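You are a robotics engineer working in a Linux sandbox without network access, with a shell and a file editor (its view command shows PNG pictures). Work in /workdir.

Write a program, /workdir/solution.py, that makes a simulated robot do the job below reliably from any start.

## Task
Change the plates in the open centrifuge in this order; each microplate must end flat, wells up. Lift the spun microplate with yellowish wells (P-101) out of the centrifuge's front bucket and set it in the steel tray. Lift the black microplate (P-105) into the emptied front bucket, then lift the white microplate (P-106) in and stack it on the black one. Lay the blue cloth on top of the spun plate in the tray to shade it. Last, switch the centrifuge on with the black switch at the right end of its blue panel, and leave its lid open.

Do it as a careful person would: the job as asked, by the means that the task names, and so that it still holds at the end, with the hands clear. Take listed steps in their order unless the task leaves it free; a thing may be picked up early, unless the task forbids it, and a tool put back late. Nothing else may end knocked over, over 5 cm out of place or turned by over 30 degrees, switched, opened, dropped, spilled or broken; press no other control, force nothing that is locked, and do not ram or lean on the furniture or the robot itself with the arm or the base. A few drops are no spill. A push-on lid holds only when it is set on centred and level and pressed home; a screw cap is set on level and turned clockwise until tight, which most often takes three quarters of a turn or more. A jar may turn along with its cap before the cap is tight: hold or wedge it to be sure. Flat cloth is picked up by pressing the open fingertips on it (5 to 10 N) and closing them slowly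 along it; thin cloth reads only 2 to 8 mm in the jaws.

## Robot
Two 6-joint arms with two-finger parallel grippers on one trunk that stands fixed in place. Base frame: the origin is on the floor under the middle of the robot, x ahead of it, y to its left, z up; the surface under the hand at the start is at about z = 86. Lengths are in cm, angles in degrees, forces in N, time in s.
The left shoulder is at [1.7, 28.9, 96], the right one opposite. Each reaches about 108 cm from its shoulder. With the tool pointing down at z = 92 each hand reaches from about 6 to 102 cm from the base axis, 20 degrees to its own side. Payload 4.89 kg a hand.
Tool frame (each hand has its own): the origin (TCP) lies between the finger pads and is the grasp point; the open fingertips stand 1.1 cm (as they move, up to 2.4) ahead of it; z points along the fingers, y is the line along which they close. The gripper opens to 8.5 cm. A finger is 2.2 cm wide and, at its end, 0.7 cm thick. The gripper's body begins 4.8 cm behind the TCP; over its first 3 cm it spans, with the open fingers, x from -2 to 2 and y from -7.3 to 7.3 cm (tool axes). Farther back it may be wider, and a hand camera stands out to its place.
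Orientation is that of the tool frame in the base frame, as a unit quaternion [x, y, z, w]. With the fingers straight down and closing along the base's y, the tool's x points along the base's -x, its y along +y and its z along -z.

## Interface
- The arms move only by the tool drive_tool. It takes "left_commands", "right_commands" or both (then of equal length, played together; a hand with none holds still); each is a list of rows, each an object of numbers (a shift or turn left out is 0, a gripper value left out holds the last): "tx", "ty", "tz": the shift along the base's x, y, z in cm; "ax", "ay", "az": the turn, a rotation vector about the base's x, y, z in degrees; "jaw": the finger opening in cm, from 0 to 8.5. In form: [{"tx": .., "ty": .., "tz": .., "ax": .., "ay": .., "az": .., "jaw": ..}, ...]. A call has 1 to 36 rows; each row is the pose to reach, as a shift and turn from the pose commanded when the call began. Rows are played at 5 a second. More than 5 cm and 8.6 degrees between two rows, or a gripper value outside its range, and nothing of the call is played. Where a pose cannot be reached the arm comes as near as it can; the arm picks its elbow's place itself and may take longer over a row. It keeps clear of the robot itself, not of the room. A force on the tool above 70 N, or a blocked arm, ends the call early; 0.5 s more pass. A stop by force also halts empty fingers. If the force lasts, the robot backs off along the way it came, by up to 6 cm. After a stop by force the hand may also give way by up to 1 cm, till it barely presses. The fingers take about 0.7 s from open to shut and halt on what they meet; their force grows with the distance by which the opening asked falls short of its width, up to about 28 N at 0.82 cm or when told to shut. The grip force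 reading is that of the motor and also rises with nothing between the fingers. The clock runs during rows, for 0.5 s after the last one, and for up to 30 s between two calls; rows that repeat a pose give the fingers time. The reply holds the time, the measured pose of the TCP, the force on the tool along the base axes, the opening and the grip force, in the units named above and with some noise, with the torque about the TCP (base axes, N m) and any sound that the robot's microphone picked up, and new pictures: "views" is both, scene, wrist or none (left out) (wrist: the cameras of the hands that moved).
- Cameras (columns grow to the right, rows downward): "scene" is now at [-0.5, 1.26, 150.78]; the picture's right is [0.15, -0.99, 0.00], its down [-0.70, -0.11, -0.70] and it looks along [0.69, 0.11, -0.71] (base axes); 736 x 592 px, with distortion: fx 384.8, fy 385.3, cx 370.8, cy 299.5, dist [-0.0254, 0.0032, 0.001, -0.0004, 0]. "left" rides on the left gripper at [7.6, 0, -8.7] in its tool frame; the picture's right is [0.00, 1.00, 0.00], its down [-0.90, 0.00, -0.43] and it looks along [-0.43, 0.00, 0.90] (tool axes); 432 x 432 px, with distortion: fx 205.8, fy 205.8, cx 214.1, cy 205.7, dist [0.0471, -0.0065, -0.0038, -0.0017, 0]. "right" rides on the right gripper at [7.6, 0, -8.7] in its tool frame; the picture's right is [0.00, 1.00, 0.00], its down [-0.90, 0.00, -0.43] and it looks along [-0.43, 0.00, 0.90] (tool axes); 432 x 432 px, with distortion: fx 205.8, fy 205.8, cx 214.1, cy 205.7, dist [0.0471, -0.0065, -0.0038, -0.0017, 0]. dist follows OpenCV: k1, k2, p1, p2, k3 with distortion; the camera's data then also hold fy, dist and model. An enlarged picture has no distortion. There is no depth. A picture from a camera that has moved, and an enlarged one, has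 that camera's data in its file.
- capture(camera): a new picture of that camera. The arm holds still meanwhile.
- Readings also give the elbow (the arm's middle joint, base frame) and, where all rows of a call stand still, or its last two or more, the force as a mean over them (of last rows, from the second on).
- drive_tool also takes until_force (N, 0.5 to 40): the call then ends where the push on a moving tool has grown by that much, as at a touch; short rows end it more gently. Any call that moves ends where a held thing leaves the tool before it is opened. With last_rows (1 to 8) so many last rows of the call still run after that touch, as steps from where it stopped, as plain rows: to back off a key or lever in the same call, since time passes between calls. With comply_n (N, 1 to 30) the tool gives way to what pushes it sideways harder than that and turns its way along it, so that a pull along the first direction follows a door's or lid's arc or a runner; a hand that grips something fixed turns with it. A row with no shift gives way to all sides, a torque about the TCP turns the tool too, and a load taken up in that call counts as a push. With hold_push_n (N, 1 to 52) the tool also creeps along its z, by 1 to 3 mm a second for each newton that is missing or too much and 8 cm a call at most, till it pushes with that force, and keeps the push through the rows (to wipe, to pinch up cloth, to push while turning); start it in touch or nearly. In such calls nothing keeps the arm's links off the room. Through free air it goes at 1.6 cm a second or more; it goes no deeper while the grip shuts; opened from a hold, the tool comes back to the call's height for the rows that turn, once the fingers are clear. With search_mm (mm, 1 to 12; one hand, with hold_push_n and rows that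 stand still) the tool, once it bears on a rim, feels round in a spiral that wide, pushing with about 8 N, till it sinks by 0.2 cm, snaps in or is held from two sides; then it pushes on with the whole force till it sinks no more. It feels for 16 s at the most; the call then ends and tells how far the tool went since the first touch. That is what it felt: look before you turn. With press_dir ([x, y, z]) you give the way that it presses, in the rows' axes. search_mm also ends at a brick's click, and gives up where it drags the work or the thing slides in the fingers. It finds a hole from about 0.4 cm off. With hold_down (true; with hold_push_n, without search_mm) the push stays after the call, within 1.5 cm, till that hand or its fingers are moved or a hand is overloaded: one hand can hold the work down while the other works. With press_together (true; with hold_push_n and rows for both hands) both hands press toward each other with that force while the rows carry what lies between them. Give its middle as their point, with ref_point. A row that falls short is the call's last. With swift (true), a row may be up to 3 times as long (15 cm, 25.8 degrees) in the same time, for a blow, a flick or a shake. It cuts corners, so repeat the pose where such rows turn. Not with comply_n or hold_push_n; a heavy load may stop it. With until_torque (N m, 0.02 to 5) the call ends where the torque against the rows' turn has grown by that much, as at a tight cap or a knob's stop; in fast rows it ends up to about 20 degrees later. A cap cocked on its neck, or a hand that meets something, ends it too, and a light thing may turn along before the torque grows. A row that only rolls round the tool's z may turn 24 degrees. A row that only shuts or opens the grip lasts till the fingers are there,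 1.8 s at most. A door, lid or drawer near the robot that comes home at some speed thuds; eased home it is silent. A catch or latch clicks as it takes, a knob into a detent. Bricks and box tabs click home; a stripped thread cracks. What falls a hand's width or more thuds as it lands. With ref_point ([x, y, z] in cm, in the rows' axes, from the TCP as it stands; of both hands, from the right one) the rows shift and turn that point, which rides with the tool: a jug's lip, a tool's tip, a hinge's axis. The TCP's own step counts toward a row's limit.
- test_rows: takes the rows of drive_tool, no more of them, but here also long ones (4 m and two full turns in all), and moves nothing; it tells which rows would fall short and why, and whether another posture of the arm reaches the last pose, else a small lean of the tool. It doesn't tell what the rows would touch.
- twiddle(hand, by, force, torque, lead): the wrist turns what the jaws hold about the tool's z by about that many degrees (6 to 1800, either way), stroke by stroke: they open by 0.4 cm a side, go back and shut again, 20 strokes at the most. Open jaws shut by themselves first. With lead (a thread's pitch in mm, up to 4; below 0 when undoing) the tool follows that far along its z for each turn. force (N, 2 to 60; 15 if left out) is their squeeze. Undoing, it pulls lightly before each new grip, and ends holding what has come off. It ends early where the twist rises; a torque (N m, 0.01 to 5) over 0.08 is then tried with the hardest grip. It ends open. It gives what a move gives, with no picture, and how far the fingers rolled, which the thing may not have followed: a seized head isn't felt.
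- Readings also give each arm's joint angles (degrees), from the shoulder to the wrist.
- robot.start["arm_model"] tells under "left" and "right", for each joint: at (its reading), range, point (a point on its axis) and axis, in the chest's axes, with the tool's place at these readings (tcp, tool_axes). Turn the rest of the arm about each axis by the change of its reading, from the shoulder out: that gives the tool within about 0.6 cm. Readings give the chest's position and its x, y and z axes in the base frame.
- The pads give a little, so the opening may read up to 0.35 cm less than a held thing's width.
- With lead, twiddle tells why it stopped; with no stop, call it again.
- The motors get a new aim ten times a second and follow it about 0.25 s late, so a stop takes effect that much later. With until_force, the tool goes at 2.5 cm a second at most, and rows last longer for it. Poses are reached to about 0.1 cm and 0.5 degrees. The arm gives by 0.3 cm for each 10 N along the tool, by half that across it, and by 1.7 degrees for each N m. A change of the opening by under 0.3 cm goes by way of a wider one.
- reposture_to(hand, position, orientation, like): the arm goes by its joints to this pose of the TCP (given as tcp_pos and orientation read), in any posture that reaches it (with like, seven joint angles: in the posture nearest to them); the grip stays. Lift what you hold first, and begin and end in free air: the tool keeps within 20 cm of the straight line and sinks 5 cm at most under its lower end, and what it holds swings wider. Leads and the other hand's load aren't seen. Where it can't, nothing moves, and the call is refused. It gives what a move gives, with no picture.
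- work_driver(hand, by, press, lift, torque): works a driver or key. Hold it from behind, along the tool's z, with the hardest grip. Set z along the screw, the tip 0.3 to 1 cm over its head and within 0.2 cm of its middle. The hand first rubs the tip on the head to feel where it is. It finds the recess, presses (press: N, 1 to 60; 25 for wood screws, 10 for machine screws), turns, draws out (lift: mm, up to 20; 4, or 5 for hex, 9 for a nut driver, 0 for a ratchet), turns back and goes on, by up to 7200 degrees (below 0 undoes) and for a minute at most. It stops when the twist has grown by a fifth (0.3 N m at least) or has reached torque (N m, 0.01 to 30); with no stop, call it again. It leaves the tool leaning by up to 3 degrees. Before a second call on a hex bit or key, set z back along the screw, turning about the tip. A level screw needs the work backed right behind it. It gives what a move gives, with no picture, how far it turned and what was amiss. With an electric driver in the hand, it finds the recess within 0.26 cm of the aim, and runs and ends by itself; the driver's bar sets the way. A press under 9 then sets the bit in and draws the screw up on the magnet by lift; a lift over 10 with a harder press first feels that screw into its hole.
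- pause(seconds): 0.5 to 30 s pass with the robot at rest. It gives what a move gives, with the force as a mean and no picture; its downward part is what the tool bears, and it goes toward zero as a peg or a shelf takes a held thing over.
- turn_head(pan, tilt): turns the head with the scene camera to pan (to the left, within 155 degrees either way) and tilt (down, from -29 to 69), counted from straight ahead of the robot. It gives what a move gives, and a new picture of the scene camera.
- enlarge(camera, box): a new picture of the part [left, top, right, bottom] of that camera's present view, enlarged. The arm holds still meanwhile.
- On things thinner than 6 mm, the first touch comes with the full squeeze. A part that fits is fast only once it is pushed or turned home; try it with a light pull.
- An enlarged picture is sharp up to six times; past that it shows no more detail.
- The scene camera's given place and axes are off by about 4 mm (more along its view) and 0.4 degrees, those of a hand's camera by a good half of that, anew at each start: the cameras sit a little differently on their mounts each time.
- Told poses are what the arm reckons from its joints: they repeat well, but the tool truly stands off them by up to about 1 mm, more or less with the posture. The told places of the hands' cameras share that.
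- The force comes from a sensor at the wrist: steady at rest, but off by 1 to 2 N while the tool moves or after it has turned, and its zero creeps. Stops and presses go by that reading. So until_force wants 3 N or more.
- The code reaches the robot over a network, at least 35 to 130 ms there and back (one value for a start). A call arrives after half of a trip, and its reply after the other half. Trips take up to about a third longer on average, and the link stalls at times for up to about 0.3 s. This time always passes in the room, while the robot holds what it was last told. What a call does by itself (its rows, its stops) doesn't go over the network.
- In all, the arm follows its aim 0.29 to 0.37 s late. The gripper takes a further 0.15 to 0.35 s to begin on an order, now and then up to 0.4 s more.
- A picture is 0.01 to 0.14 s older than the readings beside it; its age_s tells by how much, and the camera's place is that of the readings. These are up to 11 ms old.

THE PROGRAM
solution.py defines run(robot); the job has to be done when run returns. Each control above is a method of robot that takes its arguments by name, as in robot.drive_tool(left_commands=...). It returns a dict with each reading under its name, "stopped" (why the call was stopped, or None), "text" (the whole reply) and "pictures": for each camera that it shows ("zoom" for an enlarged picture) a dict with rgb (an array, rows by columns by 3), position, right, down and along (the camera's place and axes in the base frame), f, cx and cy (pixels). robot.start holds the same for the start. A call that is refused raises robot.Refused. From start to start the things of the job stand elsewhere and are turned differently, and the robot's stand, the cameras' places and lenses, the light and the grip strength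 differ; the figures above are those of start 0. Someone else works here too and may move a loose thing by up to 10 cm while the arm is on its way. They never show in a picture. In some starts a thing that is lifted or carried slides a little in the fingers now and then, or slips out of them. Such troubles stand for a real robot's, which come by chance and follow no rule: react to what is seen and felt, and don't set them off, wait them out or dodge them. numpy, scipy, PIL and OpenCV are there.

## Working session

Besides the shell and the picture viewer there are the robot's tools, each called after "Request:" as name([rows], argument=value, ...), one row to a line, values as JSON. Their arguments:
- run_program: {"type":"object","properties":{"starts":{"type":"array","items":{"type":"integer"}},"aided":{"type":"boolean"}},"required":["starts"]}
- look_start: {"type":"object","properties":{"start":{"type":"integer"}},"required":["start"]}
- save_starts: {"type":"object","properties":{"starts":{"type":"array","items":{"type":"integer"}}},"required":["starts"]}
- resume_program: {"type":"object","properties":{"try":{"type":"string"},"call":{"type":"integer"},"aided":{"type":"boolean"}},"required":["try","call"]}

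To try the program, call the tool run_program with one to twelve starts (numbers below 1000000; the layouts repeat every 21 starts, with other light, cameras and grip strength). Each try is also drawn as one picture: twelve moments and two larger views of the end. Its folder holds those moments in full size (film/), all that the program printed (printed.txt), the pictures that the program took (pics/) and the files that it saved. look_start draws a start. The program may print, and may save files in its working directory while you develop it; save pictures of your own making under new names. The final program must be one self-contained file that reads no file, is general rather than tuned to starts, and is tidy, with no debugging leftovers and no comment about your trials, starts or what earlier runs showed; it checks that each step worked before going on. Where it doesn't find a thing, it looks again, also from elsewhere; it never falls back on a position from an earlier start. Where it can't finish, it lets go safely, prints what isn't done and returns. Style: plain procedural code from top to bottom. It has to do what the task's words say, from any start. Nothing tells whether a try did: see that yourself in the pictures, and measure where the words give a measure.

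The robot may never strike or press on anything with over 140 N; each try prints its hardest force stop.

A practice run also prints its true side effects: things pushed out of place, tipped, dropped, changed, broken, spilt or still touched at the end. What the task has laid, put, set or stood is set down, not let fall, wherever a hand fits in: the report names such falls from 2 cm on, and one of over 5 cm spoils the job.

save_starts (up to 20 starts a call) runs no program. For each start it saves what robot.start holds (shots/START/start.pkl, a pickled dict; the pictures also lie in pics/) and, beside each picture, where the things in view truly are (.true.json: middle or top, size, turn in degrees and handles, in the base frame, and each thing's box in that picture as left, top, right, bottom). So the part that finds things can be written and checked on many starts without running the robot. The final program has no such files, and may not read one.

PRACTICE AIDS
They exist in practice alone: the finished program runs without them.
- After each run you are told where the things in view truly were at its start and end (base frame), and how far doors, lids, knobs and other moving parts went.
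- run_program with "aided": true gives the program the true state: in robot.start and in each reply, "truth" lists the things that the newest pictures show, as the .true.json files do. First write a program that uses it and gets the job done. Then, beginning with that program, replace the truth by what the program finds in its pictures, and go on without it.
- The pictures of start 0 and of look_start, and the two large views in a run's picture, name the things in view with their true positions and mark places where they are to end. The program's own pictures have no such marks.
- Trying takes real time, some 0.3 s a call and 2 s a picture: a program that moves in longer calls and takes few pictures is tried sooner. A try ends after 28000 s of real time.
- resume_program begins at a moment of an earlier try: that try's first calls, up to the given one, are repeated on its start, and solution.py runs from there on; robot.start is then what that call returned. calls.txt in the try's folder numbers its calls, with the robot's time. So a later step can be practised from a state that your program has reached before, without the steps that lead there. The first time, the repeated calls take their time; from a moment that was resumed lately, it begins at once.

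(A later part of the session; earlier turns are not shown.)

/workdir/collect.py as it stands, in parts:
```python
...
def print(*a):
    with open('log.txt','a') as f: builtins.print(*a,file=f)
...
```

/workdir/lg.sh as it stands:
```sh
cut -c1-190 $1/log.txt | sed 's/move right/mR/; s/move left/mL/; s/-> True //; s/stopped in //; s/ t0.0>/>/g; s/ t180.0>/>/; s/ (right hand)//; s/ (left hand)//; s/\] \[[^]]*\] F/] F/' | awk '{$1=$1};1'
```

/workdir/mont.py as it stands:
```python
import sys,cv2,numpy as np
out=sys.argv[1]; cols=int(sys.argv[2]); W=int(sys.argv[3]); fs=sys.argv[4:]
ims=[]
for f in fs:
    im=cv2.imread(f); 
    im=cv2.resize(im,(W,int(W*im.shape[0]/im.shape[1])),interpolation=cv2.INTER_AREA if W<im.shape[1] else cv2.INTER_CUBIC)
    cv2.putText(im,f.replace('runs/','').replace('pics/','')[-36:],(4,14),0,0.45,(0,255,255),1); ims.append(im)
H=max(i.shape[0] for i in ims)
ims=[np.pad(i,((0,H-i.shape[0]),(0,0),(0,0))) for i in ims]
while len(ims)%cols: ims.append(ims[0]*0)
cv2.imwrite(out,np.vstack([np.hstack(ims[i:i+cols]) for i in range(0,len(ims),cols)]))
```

Request:
run_program(starts=[42,4,6,50,51,52])

```text
start 42: the program ran to its end; ended at 226 s after 134 calls; force stops 0; side effects: none; picture: runs/011_start42/film.png
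truly, at the start (base frame, cm): clear microplate middle [107.5, -15.0, 81.9], turned 0.0 degrees; small steel tray middle [44.7, 2.5, 86.7], turned 97.0 degrees; black microplate middle [50.3, -15.3, 86.7], turned -14.0 degrees; centrifuge bucket B top [107.7, -15.0, 81.2], turned -90.0 degrees; white microplate middle [57.0, -33.1, 86.7], turned 111.0 degrees; blue cleaning cloth middle [42.9, 21.1, 86.3], its own corners [[37.6, 26.6, 86.1], [37.4, 26.1, 86.3], [37.6, 26.0, 86.5], [38.0, 26.5, 86.6]], 28% lying open; centrifuge power switch middle [76.5, -37.5, 86.6], turned to -18.0 degrees (shut -18.0, open 18.0); clear microplate middle [60.1, 9.0, 86.7], turned -88.0 degrees; centrifuge stop key middle [77.4, -32.8, 85.8], slid to -0.0 (shut 0.0, open 0.3); centrifuge start key middle [77.4, -28.5, 85.8], slid to -0.0 (shut 0.0, open 0.3); clear plate lid middle [60.5, -59.0, 86.5], turned -87.0 degrees; rotor turn key middle [77.4, -24.0, 85.8], slid to -0.0 (shut 0.0, open 0.3); hatch key middle [77.4, -20.0, 85.8], slid to -0.0 (shut 0.0, open 0.3); centrifuge speed dial middle [76.4, -14.2, 86.9], turned to 0.0 degrees (shut -60.0, open 60.0); blue tube cap middle [45.0, 51.0, 97.1], turned -90.0 degrees
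truly, at the end (base frame, cm): clear microplate middle [44.6, 2.5, 87.1], turned 7.0 degrees; small steel tray middle [44.7, 2.5, 86.7], turned 97.0 degrees; black microplate middle [107.7, -15.0, 81.9], turned 0.0 degrees; centrifuge bucket B top [107.7, -15.0, 81.2], turned -90.0 degrees; white microplate middle [107.6, -15.0, 83.4], turned 180.0 degrees; blue cleaning cloth middle [44.7, 2.8, 88.3], its own corners [[38.9, 7.7, 87.7], [38.8, 7.0, 88.1], [39.1, 7.0, 88.3], [39.3, 7.4, 88.5]], 26% lying open; centrifuge power switch middle [77.1, -37.5, 86.6], turned to 18.0 degrees (shut -18.0, open 18.0); blue tube cap middle [45.0, 51.0, 97.1], turned -90.0 degrees; sample tube middle [45.0, 51.0, 91.7], turned -90.0 degrees; clear plate lid middle [60.5, -59.0, 86.5], turned -87.0 degrees; white reagent trough middle [42.0, -83.0, 88.0], turned -86.0 degrees; shaker speed dial middle [64.6, -84.6, 92.5], turned to -0.0 degrees (shut -60.0, open 60.0)
truly, parts that move: centrifuge power switch turns from -18 (shut) to 18 (open) degrees: -18 at the start, -18 to 18 on the way, 18 at the end; centrifuge stop key slides from 0 (shut) to 3 (open) mm: -0 at the start, -0 to -0 on the way, -0 at the end; centrifuge start key slides from 0 (shut) to 3 (open) mm: -0 at the start, -0 to -0 on the way, -0 at the end; rotor turn key slides from 0 (shut) to 3 (open) mm: -0 at the start, -0 to -0 on the way, -0 at the end; hatch key slides from 0 (shut) to 3 (open) mm: -0 at the start, -0 to -0 on the way, -0 at the end; centrifuge speed dial turns from -60 (shut) to 60 (open) degrees: 0 at the start, 0 to 0 on the way, 0 at the end; shaker speed dial turns from -60 (shut) to 60 (open) degrees: -0 at the start, -0 to -0 on the way, -0 at the end; lid lock bolt slides from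 0 (shut) to 24 (open) mm: -0 at the start, -0 to -0 on the way, -0 at the end
The plates are changed, the spun one is shaded and the centrifuge is on.

start 4: the program ran to its end; ended at 205 s after 136 calls; force stops 0; side effects: none; picture: runs/011_start4/film.png
truly, at the start (base frame, cm): clear microplate middle [102.5, -25.0, 81.9], turned 0.0 degrees; small steel tray middle [37.8, -4.4, 86.7], turned 78.0 degrees; black microplate middle [43.4, -22.5, 86.7], turned 0.0 degrees; centrifuge bucket B top [102.7, -25.0, 81.2], turned -90.0 degrees; white microplate middle [51.5, -39.6, 86.7], turned -73.0 degrees; blue cleaning cloth middle [37.9, 11.1, 86.3], its own corners [[32.6, 16.6, 86.1], [32.4, 16.1, 86.3], [32.6, 16.0, 86.5], [33.0, 16.5, 86.6]], 28% lying open; centrifuge power switch middle [71.5, -47.5, 86.6], turned to -18.0 degrees (shut -18.0, open 18.0); clear microplate middle [54.7, -1.0, 86.7], turned -88.0 degrees; lid release lever middle [72.1, -7.2, 86.6], turned to 18.0 degrees (shut -18.0, open 18.0); blue tube cap middle [40.0, 41.0, 97.1], turned -90.0 degrees; reader power switch middle [82.0, 31.4, 111.3], turned to 18.0 degrees (shut -18.0, open 18.0); clear plate lid middle [55.5, -69.0, 86.5], turned -87.0 degrees
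truly, at the end (base frame, cm): clear microplate middle [37.8, -4.4, 87.1], turned -13.0 degrees; small steel tray middle [37.8, -4.4, 86.7], turned 78.0 degrees; black microplate middle [102.5, -25.0, 81.9], turned 0.0 degrees; centrifuge bucket B top [102.7, -25.0, 81.2], turned -90.0 degrees; white microplate middle [102.6, -25.0, 83.4], turned 0.0 degrees; blue cleaning cloth middle [38.5, 15.1, 86.5], its own corners [[33.5, 20.5, 86.1], [33.3, 20.0, 86.3], [33.5, 20.0, 86.5], [33.8, 20.3, 86.6]], 25% lying open; centrifuge power switch middle [71.5, -47.5, 86.6], turned to -18.0 degrees (shut -18.0, open 18.0); blue tube cap middle [40.0, 41.0, 97.1], turned -90.0 degrees; sample tube middle [40.0, 41.0, 91.7], turned -90.0 degrees; clear plate lid middle [55.5, -69.0, 86.5], turned -87.0 degrees; centrifuge stop key middle [72.4, -42.8, 85.8], slid to -0.0 (shut 0.0, open 0.3); centrifuge start key middle [72.4, -38.5, 85.8], slid to -0.0 (shut 0.0, open 0.3)
truly, parts that move: centrifuge power switch turns from -18 (shut) to 18 (open) degrees: -18 at the start, -18 to -18 on the way, -18 at the end; lid release lever turns from -18 (shut) to 18 (open) degrees: 18 at the start, 18 to 18 on the way, 18 at the end; reader power switch turns from -18 (shut) to 18 (open) degrees: 18 at the start, 18 to 18 on the way, 18 at the end; centrifuge stop key slides from 0 (shut) to 3 (open) mm: -0 at the start, -0 to -0 on the way, -0 at the end; centrifuge start key slides from 0 (shut) to 3 (open) mm: -0 at the start, -0 to -0 on the way, -0 at the end; rotor turn key slides from 0 (shut) to 3 (open) mm: -0 at the start, -0 to -0 on the way, -0 at the end; hatch key slides from 0 (shut) to 3 (open) mm: -0 at the start, -0 to -0 on the way, -0 at the end; centrifuge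 speed dial turns from -60 (shut) to 60 (open) degrees: 0 at the start, 0 to 0 on the way, 0 at the end
Stopped because the tray was not seen under the cloth. Not done: laying the cloth on the spun plate; switching the centrifuge on.

start 6: the program ran to its end; ended at 184 s after 120 calls; force stops 0; side effects: none; picture: runs/011_start6/film.png
truly, at the start (base frame, cm): clear microplate middle [102.5, -20.0, 81.9], turned 0.0 degrees; small steel tray middle [39.8, -2.0, 86.7], turned -90.0 degrees; black microplate middle [45.6, -17.9, 86.7], turned 94.0 degrees; centrifuge bucket B top [102.7, -20.0, 81.2], turned -90.0 degrees; white microplate middle [54.8, -42.0, 86.7], turned 0.0 degrees; blue cleaning cloth middle [37.9, 16.1, 86.3], its own corners [[32.6, 21.6, 86.1], [32.4, 21.1, 86.3], [32.6, 21.0, 86.5], [33.0, 21.5, 86.6]], 28% lying open; centrifuge power switch middle [71.5, -42.5, 86.6], turned to -18.0 degrees (shut -18.0, open 18.0); clear microplate middle [58.3, 4.0, 86.7], turned -88.0 degrees; centrifuge stop key middle [72.4, -37.8, 85.8], slid to -0.0 (shut 0.0, open 0.3); clear plate lid middle [55.5, -64.0, 86.5], turned -87.0 degrees; centrifuge start key middle [72.4, -33.5, 85.8], slid to -0.0 (shut 0.0, open 0.3); rotor turn key middle [72.4, -29.0, 85.8], slid to -0.0 (shut 0.0, open 0.3); blue tube cap middle [40.0, 46.0, 97.1], turned -90.0 degrees; lid release lever middle [72.1, -2.2, 86.6], turned to 18.0 degrees (shut -18.0, open 18.0); hatch key middle [72.4, -25.0, 85.8], slid to -0.0 (shut 0.0, open 0.3); centrifuge speed dial middle [71.4, -19.2, 86.9], turned to 0.0 degrees (shut -60.0, open 60.0)
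truly, at the end (base frame, cm): clear microplate middle [39.6, -2.0, 87.1], turned 0.0 degrees; small steel tray middle [39.8, -2.0, 86.7], turned -90.0 degrees; black microplate middle [102.6, -20.0, 81.9], turned 0.0 degrees; centrifuge bucket B top [102.7, -20.0, 81.2], turned -90.0 degrees; white microplate middle [102.6, -20.0, 83.4], turned 0.0 degrees; blue cleaning cloth middle [39.8, -1.6, 88.2], its own corners [[34.9, 4.2, 87.6], [34.7, 3.6, 88.1], [35.0, 3.6, 88.2], [35.4, 4.1, 88.4]], 26% lying open; centrifuge power switch middle [72.1, -42.5, 86.6], turned to 18.0 degrees (shut -18.0, open 18.0); blue tube cap middle [40.0, 46.0, 97.1], turned -90.0 degrees; sample tube middle [40.0, 46.0, 91.7], turned -90.0 degrees; clear plate lid middle [55.5, -64.0, 86.5], turned -87.0 degrees; white reagent trough middle [37.0, -88.0, 88.0], turned -86.0 degrees; shaker speed dial middle [59.6, -89.6, 92.5], turned to -0.0 degrees (shut -60.0, open 60.0)
truly, parts that move: centrifuge power switch turns from -18 (shut) to 18 (open) degrees: -18 at the start, -18 to 18 on the way, 18 at the end; centrifuge stop key slides from 0 (shut) to 3 (open) mm: -0 at the start, -0 to -0 on the way, -0 at the end; centrifuge start key slides from 0 (shut) to 3 (open) mm: -0 at the start, -0 to -0 on the way, -0 at the end; rotor turn key slides from 0 (shut) to 3 (open) mm: -0 at the start, -0 to -0 on the way, -0 at the end; lid release lever turns from -18 (shut) to 18 (open) degrees: 18 at the start, 18 to 18 on the way, 18 at the end; hatch key slides from 0 (shut) to 3 (open) mm: -0 at the start, -0 to -0 on the way, -0 at the end; centrifuge speed dial turns from -60 (shut) to 60 (open) degrees: 0 at the start, 0 to 0 on the way, 0 at the end; lid lock bolt slides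 from 0 (shut) to 24 (open) mm: -0 at the start, -0 to -0 on the way, -0 at the end
The plates are changed, the spun one is shaded and the centrifuge is on.

start 50: the program ran to its end; ended at 219 s after 147 calls; force stops 0; side effects: none; picture: runs/011_start50/film.png
truly, at the start (base frame, cm): clear microplate middle [102.5, -20.0, 81.9], turned 0.0 degrees; small steel tray middle [40.8, -0.7, 86.7], turned 114.0 degrees; black microplate middle [45.2, -15.7, 86.7], turned 0.0 degrees; centrifuge bucket B top [102.7, -20.0, 81.2], turned -90.0 degrees; white microplate middle [51.2, -30.3, 86.7], turned 31.0 degrees; blue cleaning cloth middle [37.9, 16.1, 86.3], its own corners [[32.6, 21.6, 86.1], [32.4, 21.1, 86.3], [32.6, 21.0, 86.5], [33.0, 21.5, 86.6]], 28% lying open; centrifuge power switch middle [71.5, -42.5, 86.6], turned to -18.0 degrees (shut -18.0, open 18.0); centrifuge stop key middle [72.4, -37.8, 85.8], slid to -0.0 (shut 0.0, open 0.3); clear plate lid middle [55.5, -64.0, 86.5], turned -87.0 degrees; clear microplate middle [56.5, 5.8, 86.7], turned -88.0 degrees; centrifuge start key middle [72.4, -33.5, 85.8], slid to -0.0 (shut 0.0, open 0.3); rotor turn key middle [72.4, -29.0, 85.8], slid to -0.0 (shut 0.0, open 0.3); hatch key middle [72.4, -25.0, 85.8], slid to -0.0 (shut 0.0, open 0.3); centrifuge speed dial middle [71.4, -19.2, 86.9], turned to 0.0 degrees (shut -60.0, open 60.0); lid release lever middle [72.1, -2.2, 86.6], turned to 18.0 degrees (shut -18.0, open 18.0); blue tube cap middle [40.0, 46.0, 97.1], turned -90.0 degrees
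truly, at the end (base frame, cm): clear microplate middle [40.9, -0.6, 87.1], turned 25.0 degrees; small steel tray middle [40.8, -0.7, 86.7], turned 114.0 degrees; black microplate middle [102.7, -20.0, 81.9], turned 0.0 degrees; centrifuge bucket B top [102.7, -20.0, 81.2], turned -90.0 degrees; white microplate middle [102.6, -20.0, 83.4], turned 0.0 degrees; blue cleaning cloth middle [40.6, -0.5, 88.2], its own corners [[33.7, 2.6, 87.7], [33.8, 2.0, 88.1], [34.0, 2.1, 88.3], [34.1, 2.7, 88.4]], 26% lying open; centrifuge power switch middle [72.1, -42.5, 86.6], turned to 18.0 degrees (shut -18.0, open 18.0); sample tube middle [40.0, 46.0, 91.7], turned -90.0 degrees; clear plate lid middle [55.5, -64.0, 86.5], turned -87.0 degrees; white reagent trough middle [37.0, -88.0, 88.0], turned -86.0 degrees; shaker speed dial middle [59.6, -89.6, 92.5], turned to -0.0 degrees (shut -60.0, open 60.0)
truly, parts that move: centrifuge power switch turns from -18 (shut) to 18 (open) degrees: -18 at the start, -18 to 18 on the way, 18 at the end; centrifuge stop key slides from 0 (shut) to 3 (open) mm: -0 at the start, -0 to -0 on the way, -0 at the end; centrifuge start key slides from 0 (shut) to 3 (open) mm: -0 at the start, -0 to -0 on the way, -0 at the end; rotor turn key slides from 0 (shut) to 3 (open) mm: -0 at the start, -0 to -0 on the way, -0 at the end; hatch key slides from 0 (shut) to 3 (open) mm: -0 at the start, -0 to -0 on the way, -0 at the end; centrifuge speed dial turns from -60 (shut) to 60 (open) degrees: 0 at the start, 0 to 0 on the way, 0 at the end; lid release lever turns from -18 (shut) to 18 (open) degrees: 18 at the start, 18 to 18 on the way, 18 at the end; lid lock bolt slides from 0 (shut) to 24 (open) mm: -0 at the start, -0 to -0 on the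 way, -0 at the end
The plates are changed, the spun one is shaded and the centrifuge is on.

start 51: the program ran to its end; ended at 199 s after 128 calls; force stops 0; side effects: none; picture: runs/011_start51/film.png
truly, at the start (base frame, cm): clear microplate middle [102.5, -20.0, 81.9], turned 0.0 degrees; small steel tray middle [41.2, -1.1, 86.7], turned 116.0 degrees; black microplate middle [46.9, -22.2, 86.7], turned 82.0 degrees; centrifuge bucket B top [102.7, -20.0, 81.2], turned -90.0 degrees; white microplate middle [56.1, -42.8, 86.7], turned 92.0 degrees; blue cleaning cloth middle [37.9, 16.1, 86.3], its own corners [[32.6, 21.6, 86.1], [32.4, 21.1, 86.3], [32.6, 21.0, 86.5], [33.0, 21.5, 86.6]], 28% lying open; centrifuge power switch middle [71.5, -42.5, 86.6], turned to -18.0 degrees (shut -18.0, open 18.0); clear microplate middle [58.6, 4.0, 86.7], turned -88.0 degrees; blue tube cap middle [40.0, 46.0, 97.1], turned -90.0 degrees; centrifuge stop key middle [72.4, -37.8, 85.8], slid to -0.0 (shut 0.0, open 0.3); centrifuge start key middle [72.4, -33.5, 85.8], slid to -0.0 (shut 0.0, open 0.3); clear plate lid middle [55.5, -64.0, 86.5], turned -87.0 degrees; rotor turn key middle [72.4, -29.0, 85.8], slid to -0.0 (shut 0.0, open 0.3); lid release lever middle [72.1, -2.2, 86.6], turned to 18.0 degrees (shut -18.0, open 18.0); hatch key middle [72.4, -25.0, 85.8], slid to -0.0 (shut 0.0, open 0.3); centrifuge speed dial middle [71.4, -19.2, 86.9], turned to 0.0 degrees (shut -60.0, open 60.0)
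truly, at the end (base frame, cm): clear microplate middle [41.2, -1.1, 87.1], turned 26.0 degrees; small steel tray middle [41.2, -1.1, 86.7], turned 116.0 degrees; black microplate middle [102.6, -20.1, 81.9], turned 0.0 degrees; centrifuge bucket B top [102.7, -20.0, 81.2], turned -90.0 degrees; white microplate middle [102.6, -20.0, 83.4], turned -180.0 degrees; blue cleaning cloth middle [41.3, -1.2, 88.2], its own corners [[34.3, 1.7, 88.0], [34.4, 1.0, 88.1], [34.6, 1.1, 88.3], [34.7, 1.7, 88.5]], 26% lying open; centrifuge power switch middle [72.1, -42.5, 86.6], turned to 18.0 degrees (shut -18.0, open 18.0); sample tube middle [40.0, 46.0, 91.7], turned -90.0 degrees; clear plate lid middle [55.5, -64.0, 86.5], turned -87.0 degrees; white reagent trough middle [37.0, -88.0, 88.0], turned -86.0 degrees; shaker speed dial middle [59.6, -89.6, 92.5], turned to -0.0 degrees (shut -60.0, open 60.0)
truly, parts that move: centrifuge power switch turns from -18 (shut) to 18 (open) degrees: -18 at the start, -18 to 18 on the way, 18 at the end; centrifuge stop key slides from 0 (shut) to 3 (open) mm: -0 at the start, -0 to -0 on the way, -0 at the end; centrifuge start key slides from 0 (shut) to 3 (open) mm: -0 at the start, -0 to -0 on the way, -0 at the end; rotor turn key slides from 0 (shut) to 3 (open) mm: -0 at the start, -0 to -0 on the way, -0 at the end; lid release lever turns from -18 (shut) to 18 (open) degrees: 18 at the start, 18 to 18 on the way, 18 at the end; hatch key slides from 0 (shut) to 3 (open) mm: -0 at the start, -0 to -0 on the way, -0 at the end; centrifuge speed dial turns from -60 (shut) to 60 (open) degrees: 0 at the start, 0 to 0 on the way, 0 at the end; lid lock bolt slides from 0 (shut) to 24 (open) mm: -0 at the start, -0 to -0 on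 the way, -0 at the end
The plates are changed, the spun one is shaded and the centrifuge is on.

start 52: the program ran to its end; ended at 198 s after 119 calls; force stops 0; side effects: none; picture: runs/011_start52/film.png
truly, at the start (base frame, cm): clear microplate middle [102.5, -20.0, 81.9], turned 0.0 degrees; small steel tray middle [38.7, -2.0, 86.7], turned -90.0 degrees; black microplate middle [47.5, -17.5, 86.7], turned 34.0 degrees; centrifuge bucket B top [102.7, -20.0, 81.2], turned -90.0 degrees; white microplate middle [53.1, -37.2, 86.7], turned 94.0 degrees; blue cleaning cloth middle [37.9, 16.1, 86.3], its own corners [[32.6, 21.6, 86.1], [32.4, 21.1, 86.3], [32.6, 21.0, 86.5], [33.0, 21.5, 86.6]], 28% lying open; centrifuge power switch middle [71.5, -42.5, 86.6], turned to -18.0 degrees (shut -18.0, open 18.0); centrifuge stop key middle [72.4, -37.8, 85.8], slid to -0.0 (shut 0.0, open 0.3); centrifuge start key middle [72.4, -33.5, 85.8], slid to -0.0 (shut 0.0, open 0.3); rotor turn key middle [72.4, -29.0, 85.8], slid to -0.0 (shut 0.0, open 0.3); hatch key middle [72.4, -25.0, 85.8], slid to -0.0 (shut 0.0, open 0.3); clear plate lid middle [55.5, -64.0, 86.5], turned -87.0 degrees; centrifuge speed dial middle [71.4, -19.2, 86.9], turned to 0.0 degrees (shut -60.0, open 60.0); clear microplate middle [57.2, 4.0, 86.7], turned -88.0 degrees
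truly, at the end (base frame, cm): clear microplate middle [38.8, -1.9, 87.1], turned 0.0 degrees; small steel tray middle [38.7, -2.0, 86.7], turned -90.0 degrees; black microplate middle [102.7, -20.0, 81.9], turned 0.0 degrees; centrifuge bucket B top [102.7, -20.0, 81.2], turned -90.0 degrees; white microplate middle [102.7, -19.9, 83.4], turned -180.0 degrees; blue cleaning cloth middle [38.6, -1.2, 88.2], its own corners [[33.7, 4.3, 87.3], [33.3, 3.8, 88.0], [33.5, 3.7, 88.1], [34.0, 4.3, 88.2]], 26% lying open; centrifuge power switch middle [72.1, -42.5, 86.6], turned to 18.0 degrees (shut -18.0, open 18.0); blue tube cap middle [40.0, 46.0, 97.1], turned -90.0 degrees; sample tube middle [40.0, 46.0, 91.7], turned -90.0 degrees; clear plate lid middle [55.5, -64.0, 86.5], turned -87.0 degrees; white reagent trough middle [37.0, -88.0, 88.0], turned -86.0 degrees; shaker speed dial middle [59.6, -89.6, 92.5], turned to -0.0 degrees (shut -60.0, open 60.0)
truly, parts that move: centrifuge power switch turns from -18 (shut) to 18 (open) degrees: -18 at the start, -18 to 18 on the way, 18 at the end; centrifuge stop key slides from 0 (shut) to 3 (open) mm: -0 at the start, -0 to -0 on the way, -0 at the end; centrifuge start key slides from 0 (shut) to 3 (open) mm: -0 at the start, -0 to -0 on the way, -0 at the end; rotor turn key slides from 0 (shut) to 3 (open) mm: -0 at the start, -0 to -0 on the way, -0 at the end; hatch key slides from 0 (shut) to 3 (open) mm: -0 at the start, -0 to -0 on the way, -0 at the end; centrifuge speed dial turns from -60 (shut) to 60 (open) degrees: 0 at the start, 0 to 0 on the way, 0 at the end; lid lock bolt slides from 0 (shut) to 24 (open) mm: -0 at the start, -0 to -0 on the way, -0 at the end; lid release lever turns from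 -18 (shut) to 18 (open) degrees: 18 at the start, 18 to 18 on the way, 18 at the end
The plates are changed, the spun one is shaded and the centrifuge is on.
```

```bash
cd /workdir; sh lg.sh runs/011_start4 | sed -n '/> lay_cloth/,$p' | head -12; cat > summ.py <<'E'
import sys,re,glob
for d in sorted(glob.glob(f'runs/{sys.argv[1]}_start*')):
    L=open(d+'/log.txt').read().splitlines(); out=[]
    for l in L:
        l=l.strip()
        if l.startswith('measure_hold'):
            m=re.search(r'(\w+) -> (\w+) <(\S+) (\S+) (\S+) y(\S+) t(\S+)>',l)
            if float(m[7])>1.5 or abs(float(m[5]))>.35 or abs(float(m[3]))>.4 or m[2]=='False': out.append(f'hold({m[3]},{m[5]},t{m[7]}{"" if m[2]=="True" else " LOST"})')
        elif l.startswith('> pick_plate'): out.append('\n   '+l.split()[2])
        elif l.startswith('< pick_plate') and 'False' in l: out.append('PICKFAIL')
        elif l.startswith('> pinch'): out.append('\n   cloth')
        elif l.startswith('< pinch') and 'False' in l: out.append('PINCHFAIL')
        elif 'left the tool' in l: out.append('SLIP@'+' '.join(l.split()[2:5])+re.search(r' err=\[[^]]*\]',l)[0])
        elif l.startswith('fit_edges'): out.append('e'+l.rsplit(',',1)[1][:-1])
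        elif l.startswith('find_') and l.endswith('None'): out.append('None:'+l.split()[1])
        elif l.startswith('solve_mount'): out.append('cal'+l.rsplit(',',1)[1][:-1])
        elif l.startswith('< shaded') or l.startswith('display_ink'): out.append('s'+l.split()[-1])
        elif l.startswith('lies_on'): out.append(l.split()[-1])
        elif l.startswith('move') and 'False' in l: out.append('touch'+re.search(r'err=\[.*?(\S+)\s*\]',l)[1])
    print(d,' '.join(out))
E
python3 summ.py 011; python3 mont.py v/m.png 4 380 $(ls runs/011_start4/pics/*.png | tail -8 | head -2) $(for s in 42 6 52; do ls runs/011_start$s/pics/*.png | tail -4 | head -2; done)
```

```text
> lay_cloth
mL <39.24 -4.80 96.48 y167.8> t=169.1 err=[-0.02 0. -0.04] F=[0.0, 0.8, -0.6] jaw=0.44
fit_edges . . -> (<37.27 -4.36 85.98 y-12.2>,0.43)
mL <37.78 15.51 96.48 y180.0> t=171.8 err=[-0.02 0.03 0.01] F=[0.2, -0.4, -1.0] jaw=0.44
fit_edges . . -> (<38.08 -5.08 85.98 y-12.5>,0.23)
find_tray <48.00 -18.00 85.98 y0.0> 42 -> <38.08 -5.08 85.98 y-12.5>
mL <39.54 -5.40 96.48 y167.5> t=175.9 err=[-0.04 0. -0.01] F=[0.1, 1.3, -0.4] jaw=0.44
fit_edges . . -> (<37.32 -4.30 85.98 y-12.0>,0.36)
mL <38.08 14.92 96.48 y180.0> t=178.7 err=[ 0.03 0. -0.05] F=[0.1, -0.2, -0.4] jaw=0.44
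fit_edges . . -> (<38.08 -5.08 85.98 y-12.5>,0.21)
find_tray <48.00 -18.00 85.98 y0.0> 42 -> <38.08 -5.08 85.98 y-12.5>
mL <39.54 -5.40 96.48 y167.5> t=182.9 err=[-0.01 -0.04 -0.01] F=[-0.1, 0.9, -0.8] jaw=0.44
runs/011_start4 e0.13 cal0.45 e0.65 
   spun e0.19 e0.99 touch1.19 e0.89 True 
   black hold(-0.01,-0.38,t2.3) hold(0.02,-0.48,t2.4) touch1.11 e0.72 True 
   white SLIP@<58.14 -15.40 91.31 err=[-0.64 -2.1  -0.02] None:white False 
   white None:white None:white touch1.24 True 
   cloth touch1.53 e0.43 e0.23 e0.36 e0.21 e0.38 e0.25 e0.38 e0.22 touch1.84
runs/011_start42 e0.60 cal0.48 e0.72 
   spun e0.72 hold(0.03,-0.20,t5.4) e1.00 hold(0.02,-0.12,t4.9) touch1.23 e1.00 True 
   black SLIP@<49.17 -15.05 91.51 err=[-0.03 -0.04  0.07] PICKFAIL False 
   black touch1.11 e0.85 True 
   white hold(0.04,-0.29,t3.5) hold(0.00,-0.25,t3.4) touch1.09 True 
   cloth touch1.45 e0.73 touch0.96 None:spun s1.00 s0.00 touch0.05 s0.35
runs/011_start50 e0.15 cal0.53 e0.69 
   spun e0.29 hold(-0.21,-0.75,t8.4) e1.00 hold(-0.21,-0.72,t8.7) touch0.93 e0.92 True 
   black SLIP@<80.31 -10.25 91.31 err=[ 0.   -0.01  0.09] False 
   black SLIP@<80.31 -10.25 91.31 err=[ 0.02 -0.02  0.06] False 
   black hold(0.01,-0.42,t2.6) touch0.97 e0.73 True 
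   white touch1.24 True 
   cloth touch1.55 e0.93 touch0.82 None:spun s1.00 s0.00 touch0. s0.30
runs/011_start51 e0.34 cal0.68 e0.74 
   spun e0.47 e1.00 touch1.15 e0.93 True 
   black touch1.22 e0.76 True 
   white None:white PICKFAIL False 
   white hold(-0.16,-0.61,t7.2) hold(-0.12,-0.64,t7.2) touch0.87 True 
   cloth touch1.58 e0.90 touch0.99 None:spun s1.00 s0.00 touch0.01 s0.37
runs/011_start52 e-0.20 cal0.54 e0.64 
   spun e0.20 hold(0.27,-0.46,t0.2) e0.99 hold(-0.14,-0.51,t6.3) touch0.96 e0.82 True 
   black hold(0.00,-0.45,t3.6) hold(0.01,-0.51,t3.7) touch1.06 e0.71 True 
   white hold(-0.12,-0.47,t4.5) hold(-0.13,-0.51,t4.5) touch0.99 True 
   cloth touch1.5 e0.90 touch0.76 None:spun s1.00 s0.00 touch0.06 s0.30
runs/011_start6 e-0.29 cal0.42 e0.81 
   spun e0.41 e1.00 hold(0.19,-0.41,t0.1) touch1.21 e0.95 True 
   black touch1.33 e0.83 True 
   white hold(-0.03,-0.32,t2.0) None:white hold(0.00,-0.40,t2.1) touch1.11 True 
   cloth touch1.52 e0.84 touch0.78 None:spun s0.97 s0.00 touch0.04 s0.38
```

View /workdir/v/m.png

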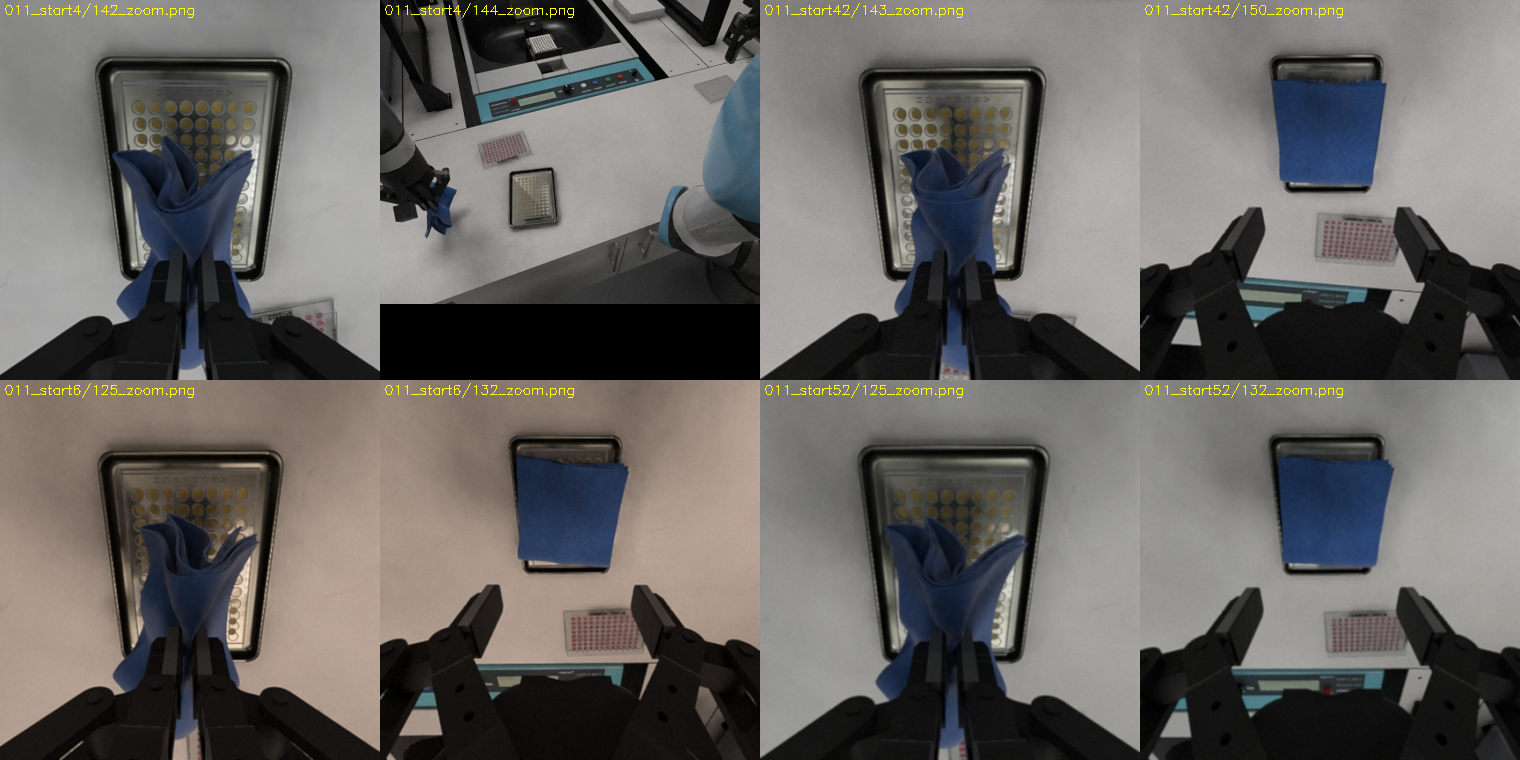

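```bash
cd /workdir && wc -l src/*.py && cat src/a_head.py src/b_geom.py src/c_plate.py
```

```text
   69 src/a_head.py
  126 src/b_geom.py
  158 src/c_plate.py
   85 src/d_edges.py
   56 src/e_colour.py
  246 src/f_move.py
  338 src/g_job.py
 1078 total
"""Change the microplates in the open centrifuge, shade the spun one and switch the centrifuge on.

The right hand moves the plates and works the switch, the left hand lays the cloth.
Lengths are in cm and angles in degrees. A pose is a 4 x 4 matrix in the base frame. The pose
of a plate, the tray or the bucket has its origin in the middle of its foot or floor, x along
its length and z up.
"""
import contextlib
import itertools

import cv2
import numpy as np
from scipy.ndimage import map_coordinates
from scipy.optimize import least_squares
from scipy.spatial import cKDTree
from scipy.spatial.transform import Rotation

UP = np.array([0.0, 0.0, 1.0])
BENCH_Z = 86.0

# A standard 96-well microplate.
WELL_PITCH = 0.9
WELL_RADIUS = 0.335
WELLS = np.array(list(itertools.product(np.arange(12) - 5.5, np.arange(8) - 3.5))) * WELL_PITCH
FEWEST_WELLS = 55
PLATE_HEIGHT = 1.43
PLATE_WIDTH = 8.0
PLATE_FOOT = np.array(list(itertools.product((-6.39, 6.39), (-4.28, 4.28), [0.0])))
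LIQUID_HEIGHT = 0.8

# The bucket's inside, and the top faces of its walls as (x from, x to, y from, y to, height).
BUCKET_HALF = np.array([6.6, 4.5])
BUCKET_WALL = 4.4
BUCKET_TOPS = [(-7.23, -6.66, -5.09, 5.09, BUCKET_WALL), (6.6, 7.23, -5.09, 5.09, 2.0),
               (-5.4, -3.08, 4.56, 5.09, 2.0), (-5.4, -3.08, -5.09, -4.56, 2.0),
               (3.06, 6.6, 4.56, 5.09, 2.0), (3.06, 6.6, -5.09, -4.56, 2.0)]

# The tray: the inside of its rim, and the heights of rim and floor over the bench.
TRAY_HALF = np.array([7.22, 5.24])
TRAY_RIM = 1.4
TRAY_FLOOR = 0.4
TRAY_MOUTH = [(-TRAY_HALF[0], TRAY_HALF[0], -TRAY_HALF[1], TRAY_HALF[1], TRAY_RIM)]
EDGE_WIDTHS = (0.3, 0.16, 0.09, 0.05, 0.025)


# The centrifuge, seen from its panel: the origin is under the red key and x points to the back.
KEY_HEIGHT = 0.4
GREEN_KEY, BLUE_KEY = 4.3, 8.8
DISPLAY, DISPLAY_HALF = np.array([-0.25, 28.3]), np.array([0.9, 4.5])
SWITCH = np.array([-0.6, -4.7, 0.0])
BUCKET = np.array([30.3, 17.8, -4.4])

# Plates cross the panel over the display, where no control stands up, and enter the bowl from the front.
ROUTE = [(-13.0, 27.5), (9.0, 27.5), (14.0, 17.8)]
CARRY_HEIGHT = 3.4
WALL_CLEARANCE = 2.2

# Ways to hold a plate, the last for a bucket at full reach: the tool's lean and roll, and how far
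# the plate has to be held beyond the tray for the hand camera to see the tray's end past it.
GRIPS = [(20, 0, 2.0), (25, 0, 2.0), (39, 180, -4.2), (43, 180, -4.2)]
OPEN = 8.5

# The cloth is pinched from this opening; the TCP then stands so high over its top.
PINCH = 4.5
PINCH_HEIGHT = 1.9
CLOTH_THICKNESS = 0.6

PARKS = {"left": (35, 35, 115), "right": (40, -55, 112)}
SURVEY_SPOTS = [(48, -18), (45, 15), (48, -50), (80, -20)]

# ---------------------------------------------------------------- geometry

def make_pose(position, yaw=0.0, pitch=0.0, roll=0.0):
    pose = np.eye(4)
    pose[:3, :3] = Rotation.from_euler("ZYX", [yaw, pitch, roll], degrees=True).as_matrix()
    pose[:3, 3] = position
    return pose


def small_pose(values):
    """The pose for a shift and a rotation vector, given as six numbers."""
    pose = np.eye(4)
    pose[:3, :3] = Rotation.from_rotvec(values[3:], degrees=True).as_matrix()
    pose[:3, 3] = values[:3]
    return pose


def shifted(pose, shift):
    return make_pose(shift) @ pose


def at_height(pose, z):
    return shifted(pose, (z - pose[2, 3]) * UP)


def transform(pose, points):
    return np.asarray(points, float) @ pose[:3, :3].T + pose[:3, 3]


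def with_z(points, z):
    points = np.asarray(points, float)
    return np.concatenate([points, np.full(points.shape[:-1] + (1,), z)], axis=-1)


def yaw_of(pose):
    return np.degrees(np.arctan2(pose[1, 0], pose[0, 0]))


def tilt_of(pose):
    return np.degrees(np.arccos(np.clip(pose[2, 2], -1, 1)))


def levelled(pose):
    return make_pose(pose[:3, 3], yaw_of(pose))


def half_turned(pose):
    return pose @ make_pose([0, 0, 0], 180)


def facing(pose, other):
    """A plate or tray looks the same from both ends: take the end that agrees with the other pose."""
    return pose if pose[:3, 0] @ other[:3, 0] >= 0 else half_turned(pose)


def relative(frame, pose):
    return np.linalg.inv(frame) @ pose


def turn_between(first, second):
    return Rotation.from_matrix(second[:3, :3] @ first[:3, :3].T).as_rotvec(degrees=True)


def distance(first, second):
    return np.linalg.norm(first[:3, 3] - second[:3, 3])


def halfway(first, second):
    change = np.array([(second - first)[:3, 3], turn_between(first, second)])
    return first @ small_pose((change @ first[:3, :3]).ravel() / 2)


def is_near(first, second, gap, turn):
    return distance(first, second) < gap and np.linalg.norm(turn_between(first, second)) < turn


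def tool_at(position, yaw=0.0, lean=0.0, roll=0.0):
    """The tool with its fingers down, their tips swung forward by lean, and rolled about them."""
    return make_pose(position, yaw, 180 - lean) @ make_pose([0, 0, 0], roll)


# ---------------------------------------------------------------- pictures

def camera_pose(picture):
    pose = np.eye(4)
    pose[:3] = np.column_stack([picture[key] for key in ("right", "down", "along", "position")])
    return pose


def to_view(picture, correction):
    """A picture with its lens and its camera's pose, corrected for the error of the mount."""
    lens = np.array([[picture["f"], 0, picture["cx"]], [0, picture["f"], picture["cy"]], [0, 0, 1]])
    return {"rgb": np.asarray(picture["rgb"], np.float32), "lens": lens, "pose": camera_pose(picture) @ correction}


def project(view, points):
    local = transform(np.linalg.inv(view["pose"]), points) @ view["lens"].T
    return local[..., :2] / np.maximum(local[..., 2:], 1e-3)


def in_view(view, pixels):
    height, width = view["rgb"].shape[:2]
    return np.all((pixels >= 0) & (pixels <= [width - 1, height - 1]), axis=-1)


def sample(image, pixels):
    return map_coordinates(image, [pixels[..., 1], pixels[..., 0]], order=1, mode="nearest")


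def flat_image(view, plane, half, cell):
    """The plane's x-y square of that half size as seen square-on: columns run along x, rows along y."""
    steps = np.arange(-half, half + cell / 2, cell)
    grid = with_z(np.stack(np.meshgrid(steps, steps), axis=-1), 0)
    pixels = np.clip(project(view, transform(plane, grid)), -10, 10000).astype(np.float32)
    return cv2.remap(view["rgb"], pixels, None, cv2.INTER_LINEAR, borderMode=cv2.BORDER_REPLICATE)


def blur(image, sigma):
    return cv2.GaussianBlur(image, (0, 0), sigma)


def yellowness(rgb):
    logs = np.log(rgb + 25)
    return (logs[..., 0] + logs[..., 1]) / 2 - logs[..., 2]


# ---------------------------------------------------------------- finding plates

def spot_map(image, kind, cell):
    """High at well-sized spots: yellow ones for the spun plate, dark ones for the others."""
    signal = yellowness(image) if kind == "spun" else -np.log(image[..., 0] + 4)
    spots = blur(signal, 0.17 / cell) - blur(signal, 0.36 / cell)
    return spots / np.sqrt(blur(spots ** 2, 0.7 / cell) + 0.004 ** 2)


def rim_map(image, cell):
    """High in the middle of well-sized circles, however faint their edges are."""
    red = blur(image[..., 0], 0.035 / cell)
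    gx, gy = cv2.Sobel(red, -1, 1, 0), cv2.Sobel(red, -1, 0, 1)
    energy = gx ** 2 + gy ** 2
    energy += 0.5 * blur(energy, 0.3 / cell) + 1e-3
    steps = np.arange(-int(0.5 / cell), int(0.5 / cell) + 1) * cell
    x, y = np.meshgrid(steps, steps)
    ring = np.exp(-0.5 * ((np.hypot(x, y) - WELL_RADIUS) / 0.045) ** 2)
    ring *= 3 / ring.sum()
    angle = 2 * np.arctan2(y, x)
    return (cv2.filter2D((gx ** 2 - gy ** 2) / energy, -1, ring * np.cos(angle))
            + cv2.filter2D(2 * gx * gy / energy, -1, ring * np.sin(angle)))


def find_peaks(strength, half, cell):
    """The places (in cm, between the cells) and heights of the clear maxima of a flat map."""
    size = int(0.5 / cell) | 1
    peaks = (strength == cv2.dilate(strength, np.ones((size, size)))) & (strength > 0.7)
    rows, cols = np.nonzero(peaks[1:-1, 1:-1])
    rows, cols = rows + 1, cols + 1
    heights = strength[rows, cols]
    places = []
    for index, before, after in ((cols, strength[rows, cols - 1], strength[rows, cols + 1]),
                                 (rows, strength[rows - 1, cols], strength[rows + 1, cols])):
        places.append(index + (after - before) / (2 * (2 * heights - before - after) + 1e-9))
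    return np.column_stack(places) * cell - half, heights


def grow_lattice(points, tree, seed):
    """Whole-number grid places and indices of the points that form a regular grid around the seed."""
    steps = points[tree.query(points[seed], 7)[1][1:]] - points[seed]
    lengths = np.linalg.norm(steps, axis=1)
    across = np.abs(steps @ steps[0]) < 0.5 * lengths * lengths[0]
    if not across.any() or lengths[0] < 0.55 or lengths[across][0] > 1.5:
        return None
    mapping = np.vstack([np.column_stack([steps[0], steps[across][0], points[seed]]), [0, 0, 1]])
    grid = np.stack(np.mgrid[-13:14, -13:14], axis=-1).astype(float)
    member = np.all(grid == 0, axis=-1)
    for _ in range(14):
        gaps, nearest = tree.query(cv2.perspectiveTransform(grid, mapping), distance_upper_bound=0.3)
        member = (cv2.dilate(member.astype(np.uint8), np.ones((3, 3))) > 0) & (gaps < 0.2)
        if member.sum() < 9:
            return None
        if member.sum() < 20:
            affine = np.linalg.lstsq(with_z(grid[member], 1), points[nearest[member]], rcond=None)[0]
            mapping = np.vstack([affine.T, [0, 0, 1]])
        else:
            mapping = cv2.findHomography(grid[member], points[nearest[member]])[0]
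            if mapping is None:
                return None
    return grid[member], nearest[member]


def fit_pose(view, model, pixels, pose, free=range(6)):
    """The pose at which the model points fall on the pixels, and the typical misfit in cm."""
    free = list(free)
    scale = distance(view["pose"], pose) / view["lens"][0, 0]

    def moved(values):
        change = np.zeros(6)
        change[free] = values
        return pose @ small_pose(change)

    def misfit(values):
        return ((project(view, transform(moved(values), model)) - pixels) * scale).ravel()

    result = least_squares(misfit, np.zeros(len(free)), loss="soft_l1", f_scale=0.04)
    return moved(result.x), np.median(np.linalg.norm(result.fun.reshape(-1, 2), axis=1))


def well_level(kind):
    return LIQUID_HEIGHT if kind == "spun" else PLATE_HEIGHT


def settle_on_wells(view, kind, plane, expected):
    """From a plane that lies on a grid of wells, the pose of the plate whose 12 x 8 wells match
    the picture best, and those of its wells that show. The expected pose decides a tie."""
    half, cell = 10.0, 0.06
    image = flat_image(view, plane, half, cell)
    strength = spot_map(image, kind, cell) if kind == "spun" else rim_map(image, cell)
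    points, heights = find_peaks(strength, half, cell)
    if len(points) < FEWEST_WELLS:
        return None, []
    tree = cKDTree(points)
    choices = []
    for yaw, i, j in itertools.product((0, 90), range(-4, 5), range(-4, 5)):
        offset = make_pose([i * WELL_PITCH, j * WELL_PITCH, -well_level(kind)], yaw)
        gaps, nearest = tree.query(transform(offset, with_z(WELLS, 0))[:, :2])
        score = np.sum(np.minimum(heights[nearest], 1.5) / 1.5 * np.exp(-(gaps / 0.2) ** 4))
        choices.append((score - 3 * min(distance(plane @ offset, expected), 2.0), offset, gaps < 0.2, nearest))
    _, offset, found, nearest = max(choices, key=lambda choice: choice[0])
    if found.sum() < FEWEST_WELLS:
        return None, []
    model = with_z(WELLS[found], well_level(kind))
    pixels = project(view, transform(plane, with_z(points[nearest[found]], 0)))
    pose, _ = fit_pose(view, model, pixels, plane @ offset)
    if tilt_of(pose) < (3.0 if kind == "spun" else 0.7):
        pose, _ = fit_pose(view, model, pixels, levelled(pose), free=(0, 1, 2, 5))
    return pose, WELLS[found]


def looks_like(view, kind, pose, wells):
    """Whether the wells, and the plate between them, have the colours of that kind of plate."""
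    def colours(places):
        pixels = project(view, transform(pose, with_z(places, well_level(kind))))
        return np.column_stack([sample(view["rgb"][..., channel], pixels) for channel in range(3)])

    inside, between = colours(wells), colours(wells - np.sign(wells) * WELL_PITCH / 2)
    if kind == "spun":
        liquid = np.median(inside, axis=0)
        ground = max(np.percentile(yellowness(between), 20), -0.03)
        return yellowness(liquid) > ground + 0.13 and colour_lead(liquid, 0) < 0.2
    hole, top = np.percentile(inside[:, 0], 20) + 5, np.percentile(between[:, 0], 20) + 5
    return top < 110 and hole < 0.73 * top if kind == "black" else top > 95 and hole < 0.62 * top


def find_plate(view, kind, around, half):
    """The pose of the plate of that kind within the half size of the pose given, or None."""
    cell = 0.08 if half < 20 else 0.11
    plane = around @ make_pose(well_level(kind) * UP)
    points, heights = find_peaks(spot_map(flat_image(view, plane, half, cell), kind, cell), half, cell)
    if len(points) < FEWEST_WELLS:
        return None
    tree = cKDTree(points)
    neighbours = points[tree.query(points, 9)[1][:, 1:]] - points[:, None]
    mirrored = np.linalg.norm(neighbours[:, :, None] + neighbours[:, None], axis=-1).min(axis=2)
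    disorder = np.sort(mirrored, axis=1)[:, :6].mean(axis=1)
    unused = disorder < 0.12
    best, most_wells = None, 0
    for seed in np.argsort(disorder)[:400]:
        lattice = grow_lattice(points, tree, seed) if unused[seed] else None
        if lattice is None or len(lattice[1]) < 35:
            continue
        places, members = lattice
        unused[members] = False
        places = (places - np.floor(places.mean(axis=0)) - 0.5) * WELL_PITCH
        affine = np.linalg.lstsq(with_z(places, 1), points[members], rcond=None)[0]
        places[:, 1] *= np.sign(np.linalg.det(affine[:2]))
        start = plane @ make_pose([*affine[2], 0], np.degrees(np.arctan2(affine[0, 1], affine[0, 0])))
        pixels = project(view, transform(plane, with_z(points[members], 0)))
        grid_plane, misfit = fit_pose(view, with_z(places, 0), pixels, start)
        if misfit < 0.15 and distance(grid_plane, start) < 12:
            pose, wells = settle_on_wells(view, kind, grid_plane, around)
            if len(wells) > most_wells and looks_like(view, kind, pose, wells):
                best, most_wells = facing(pose, around), len(wells)
    return best
```

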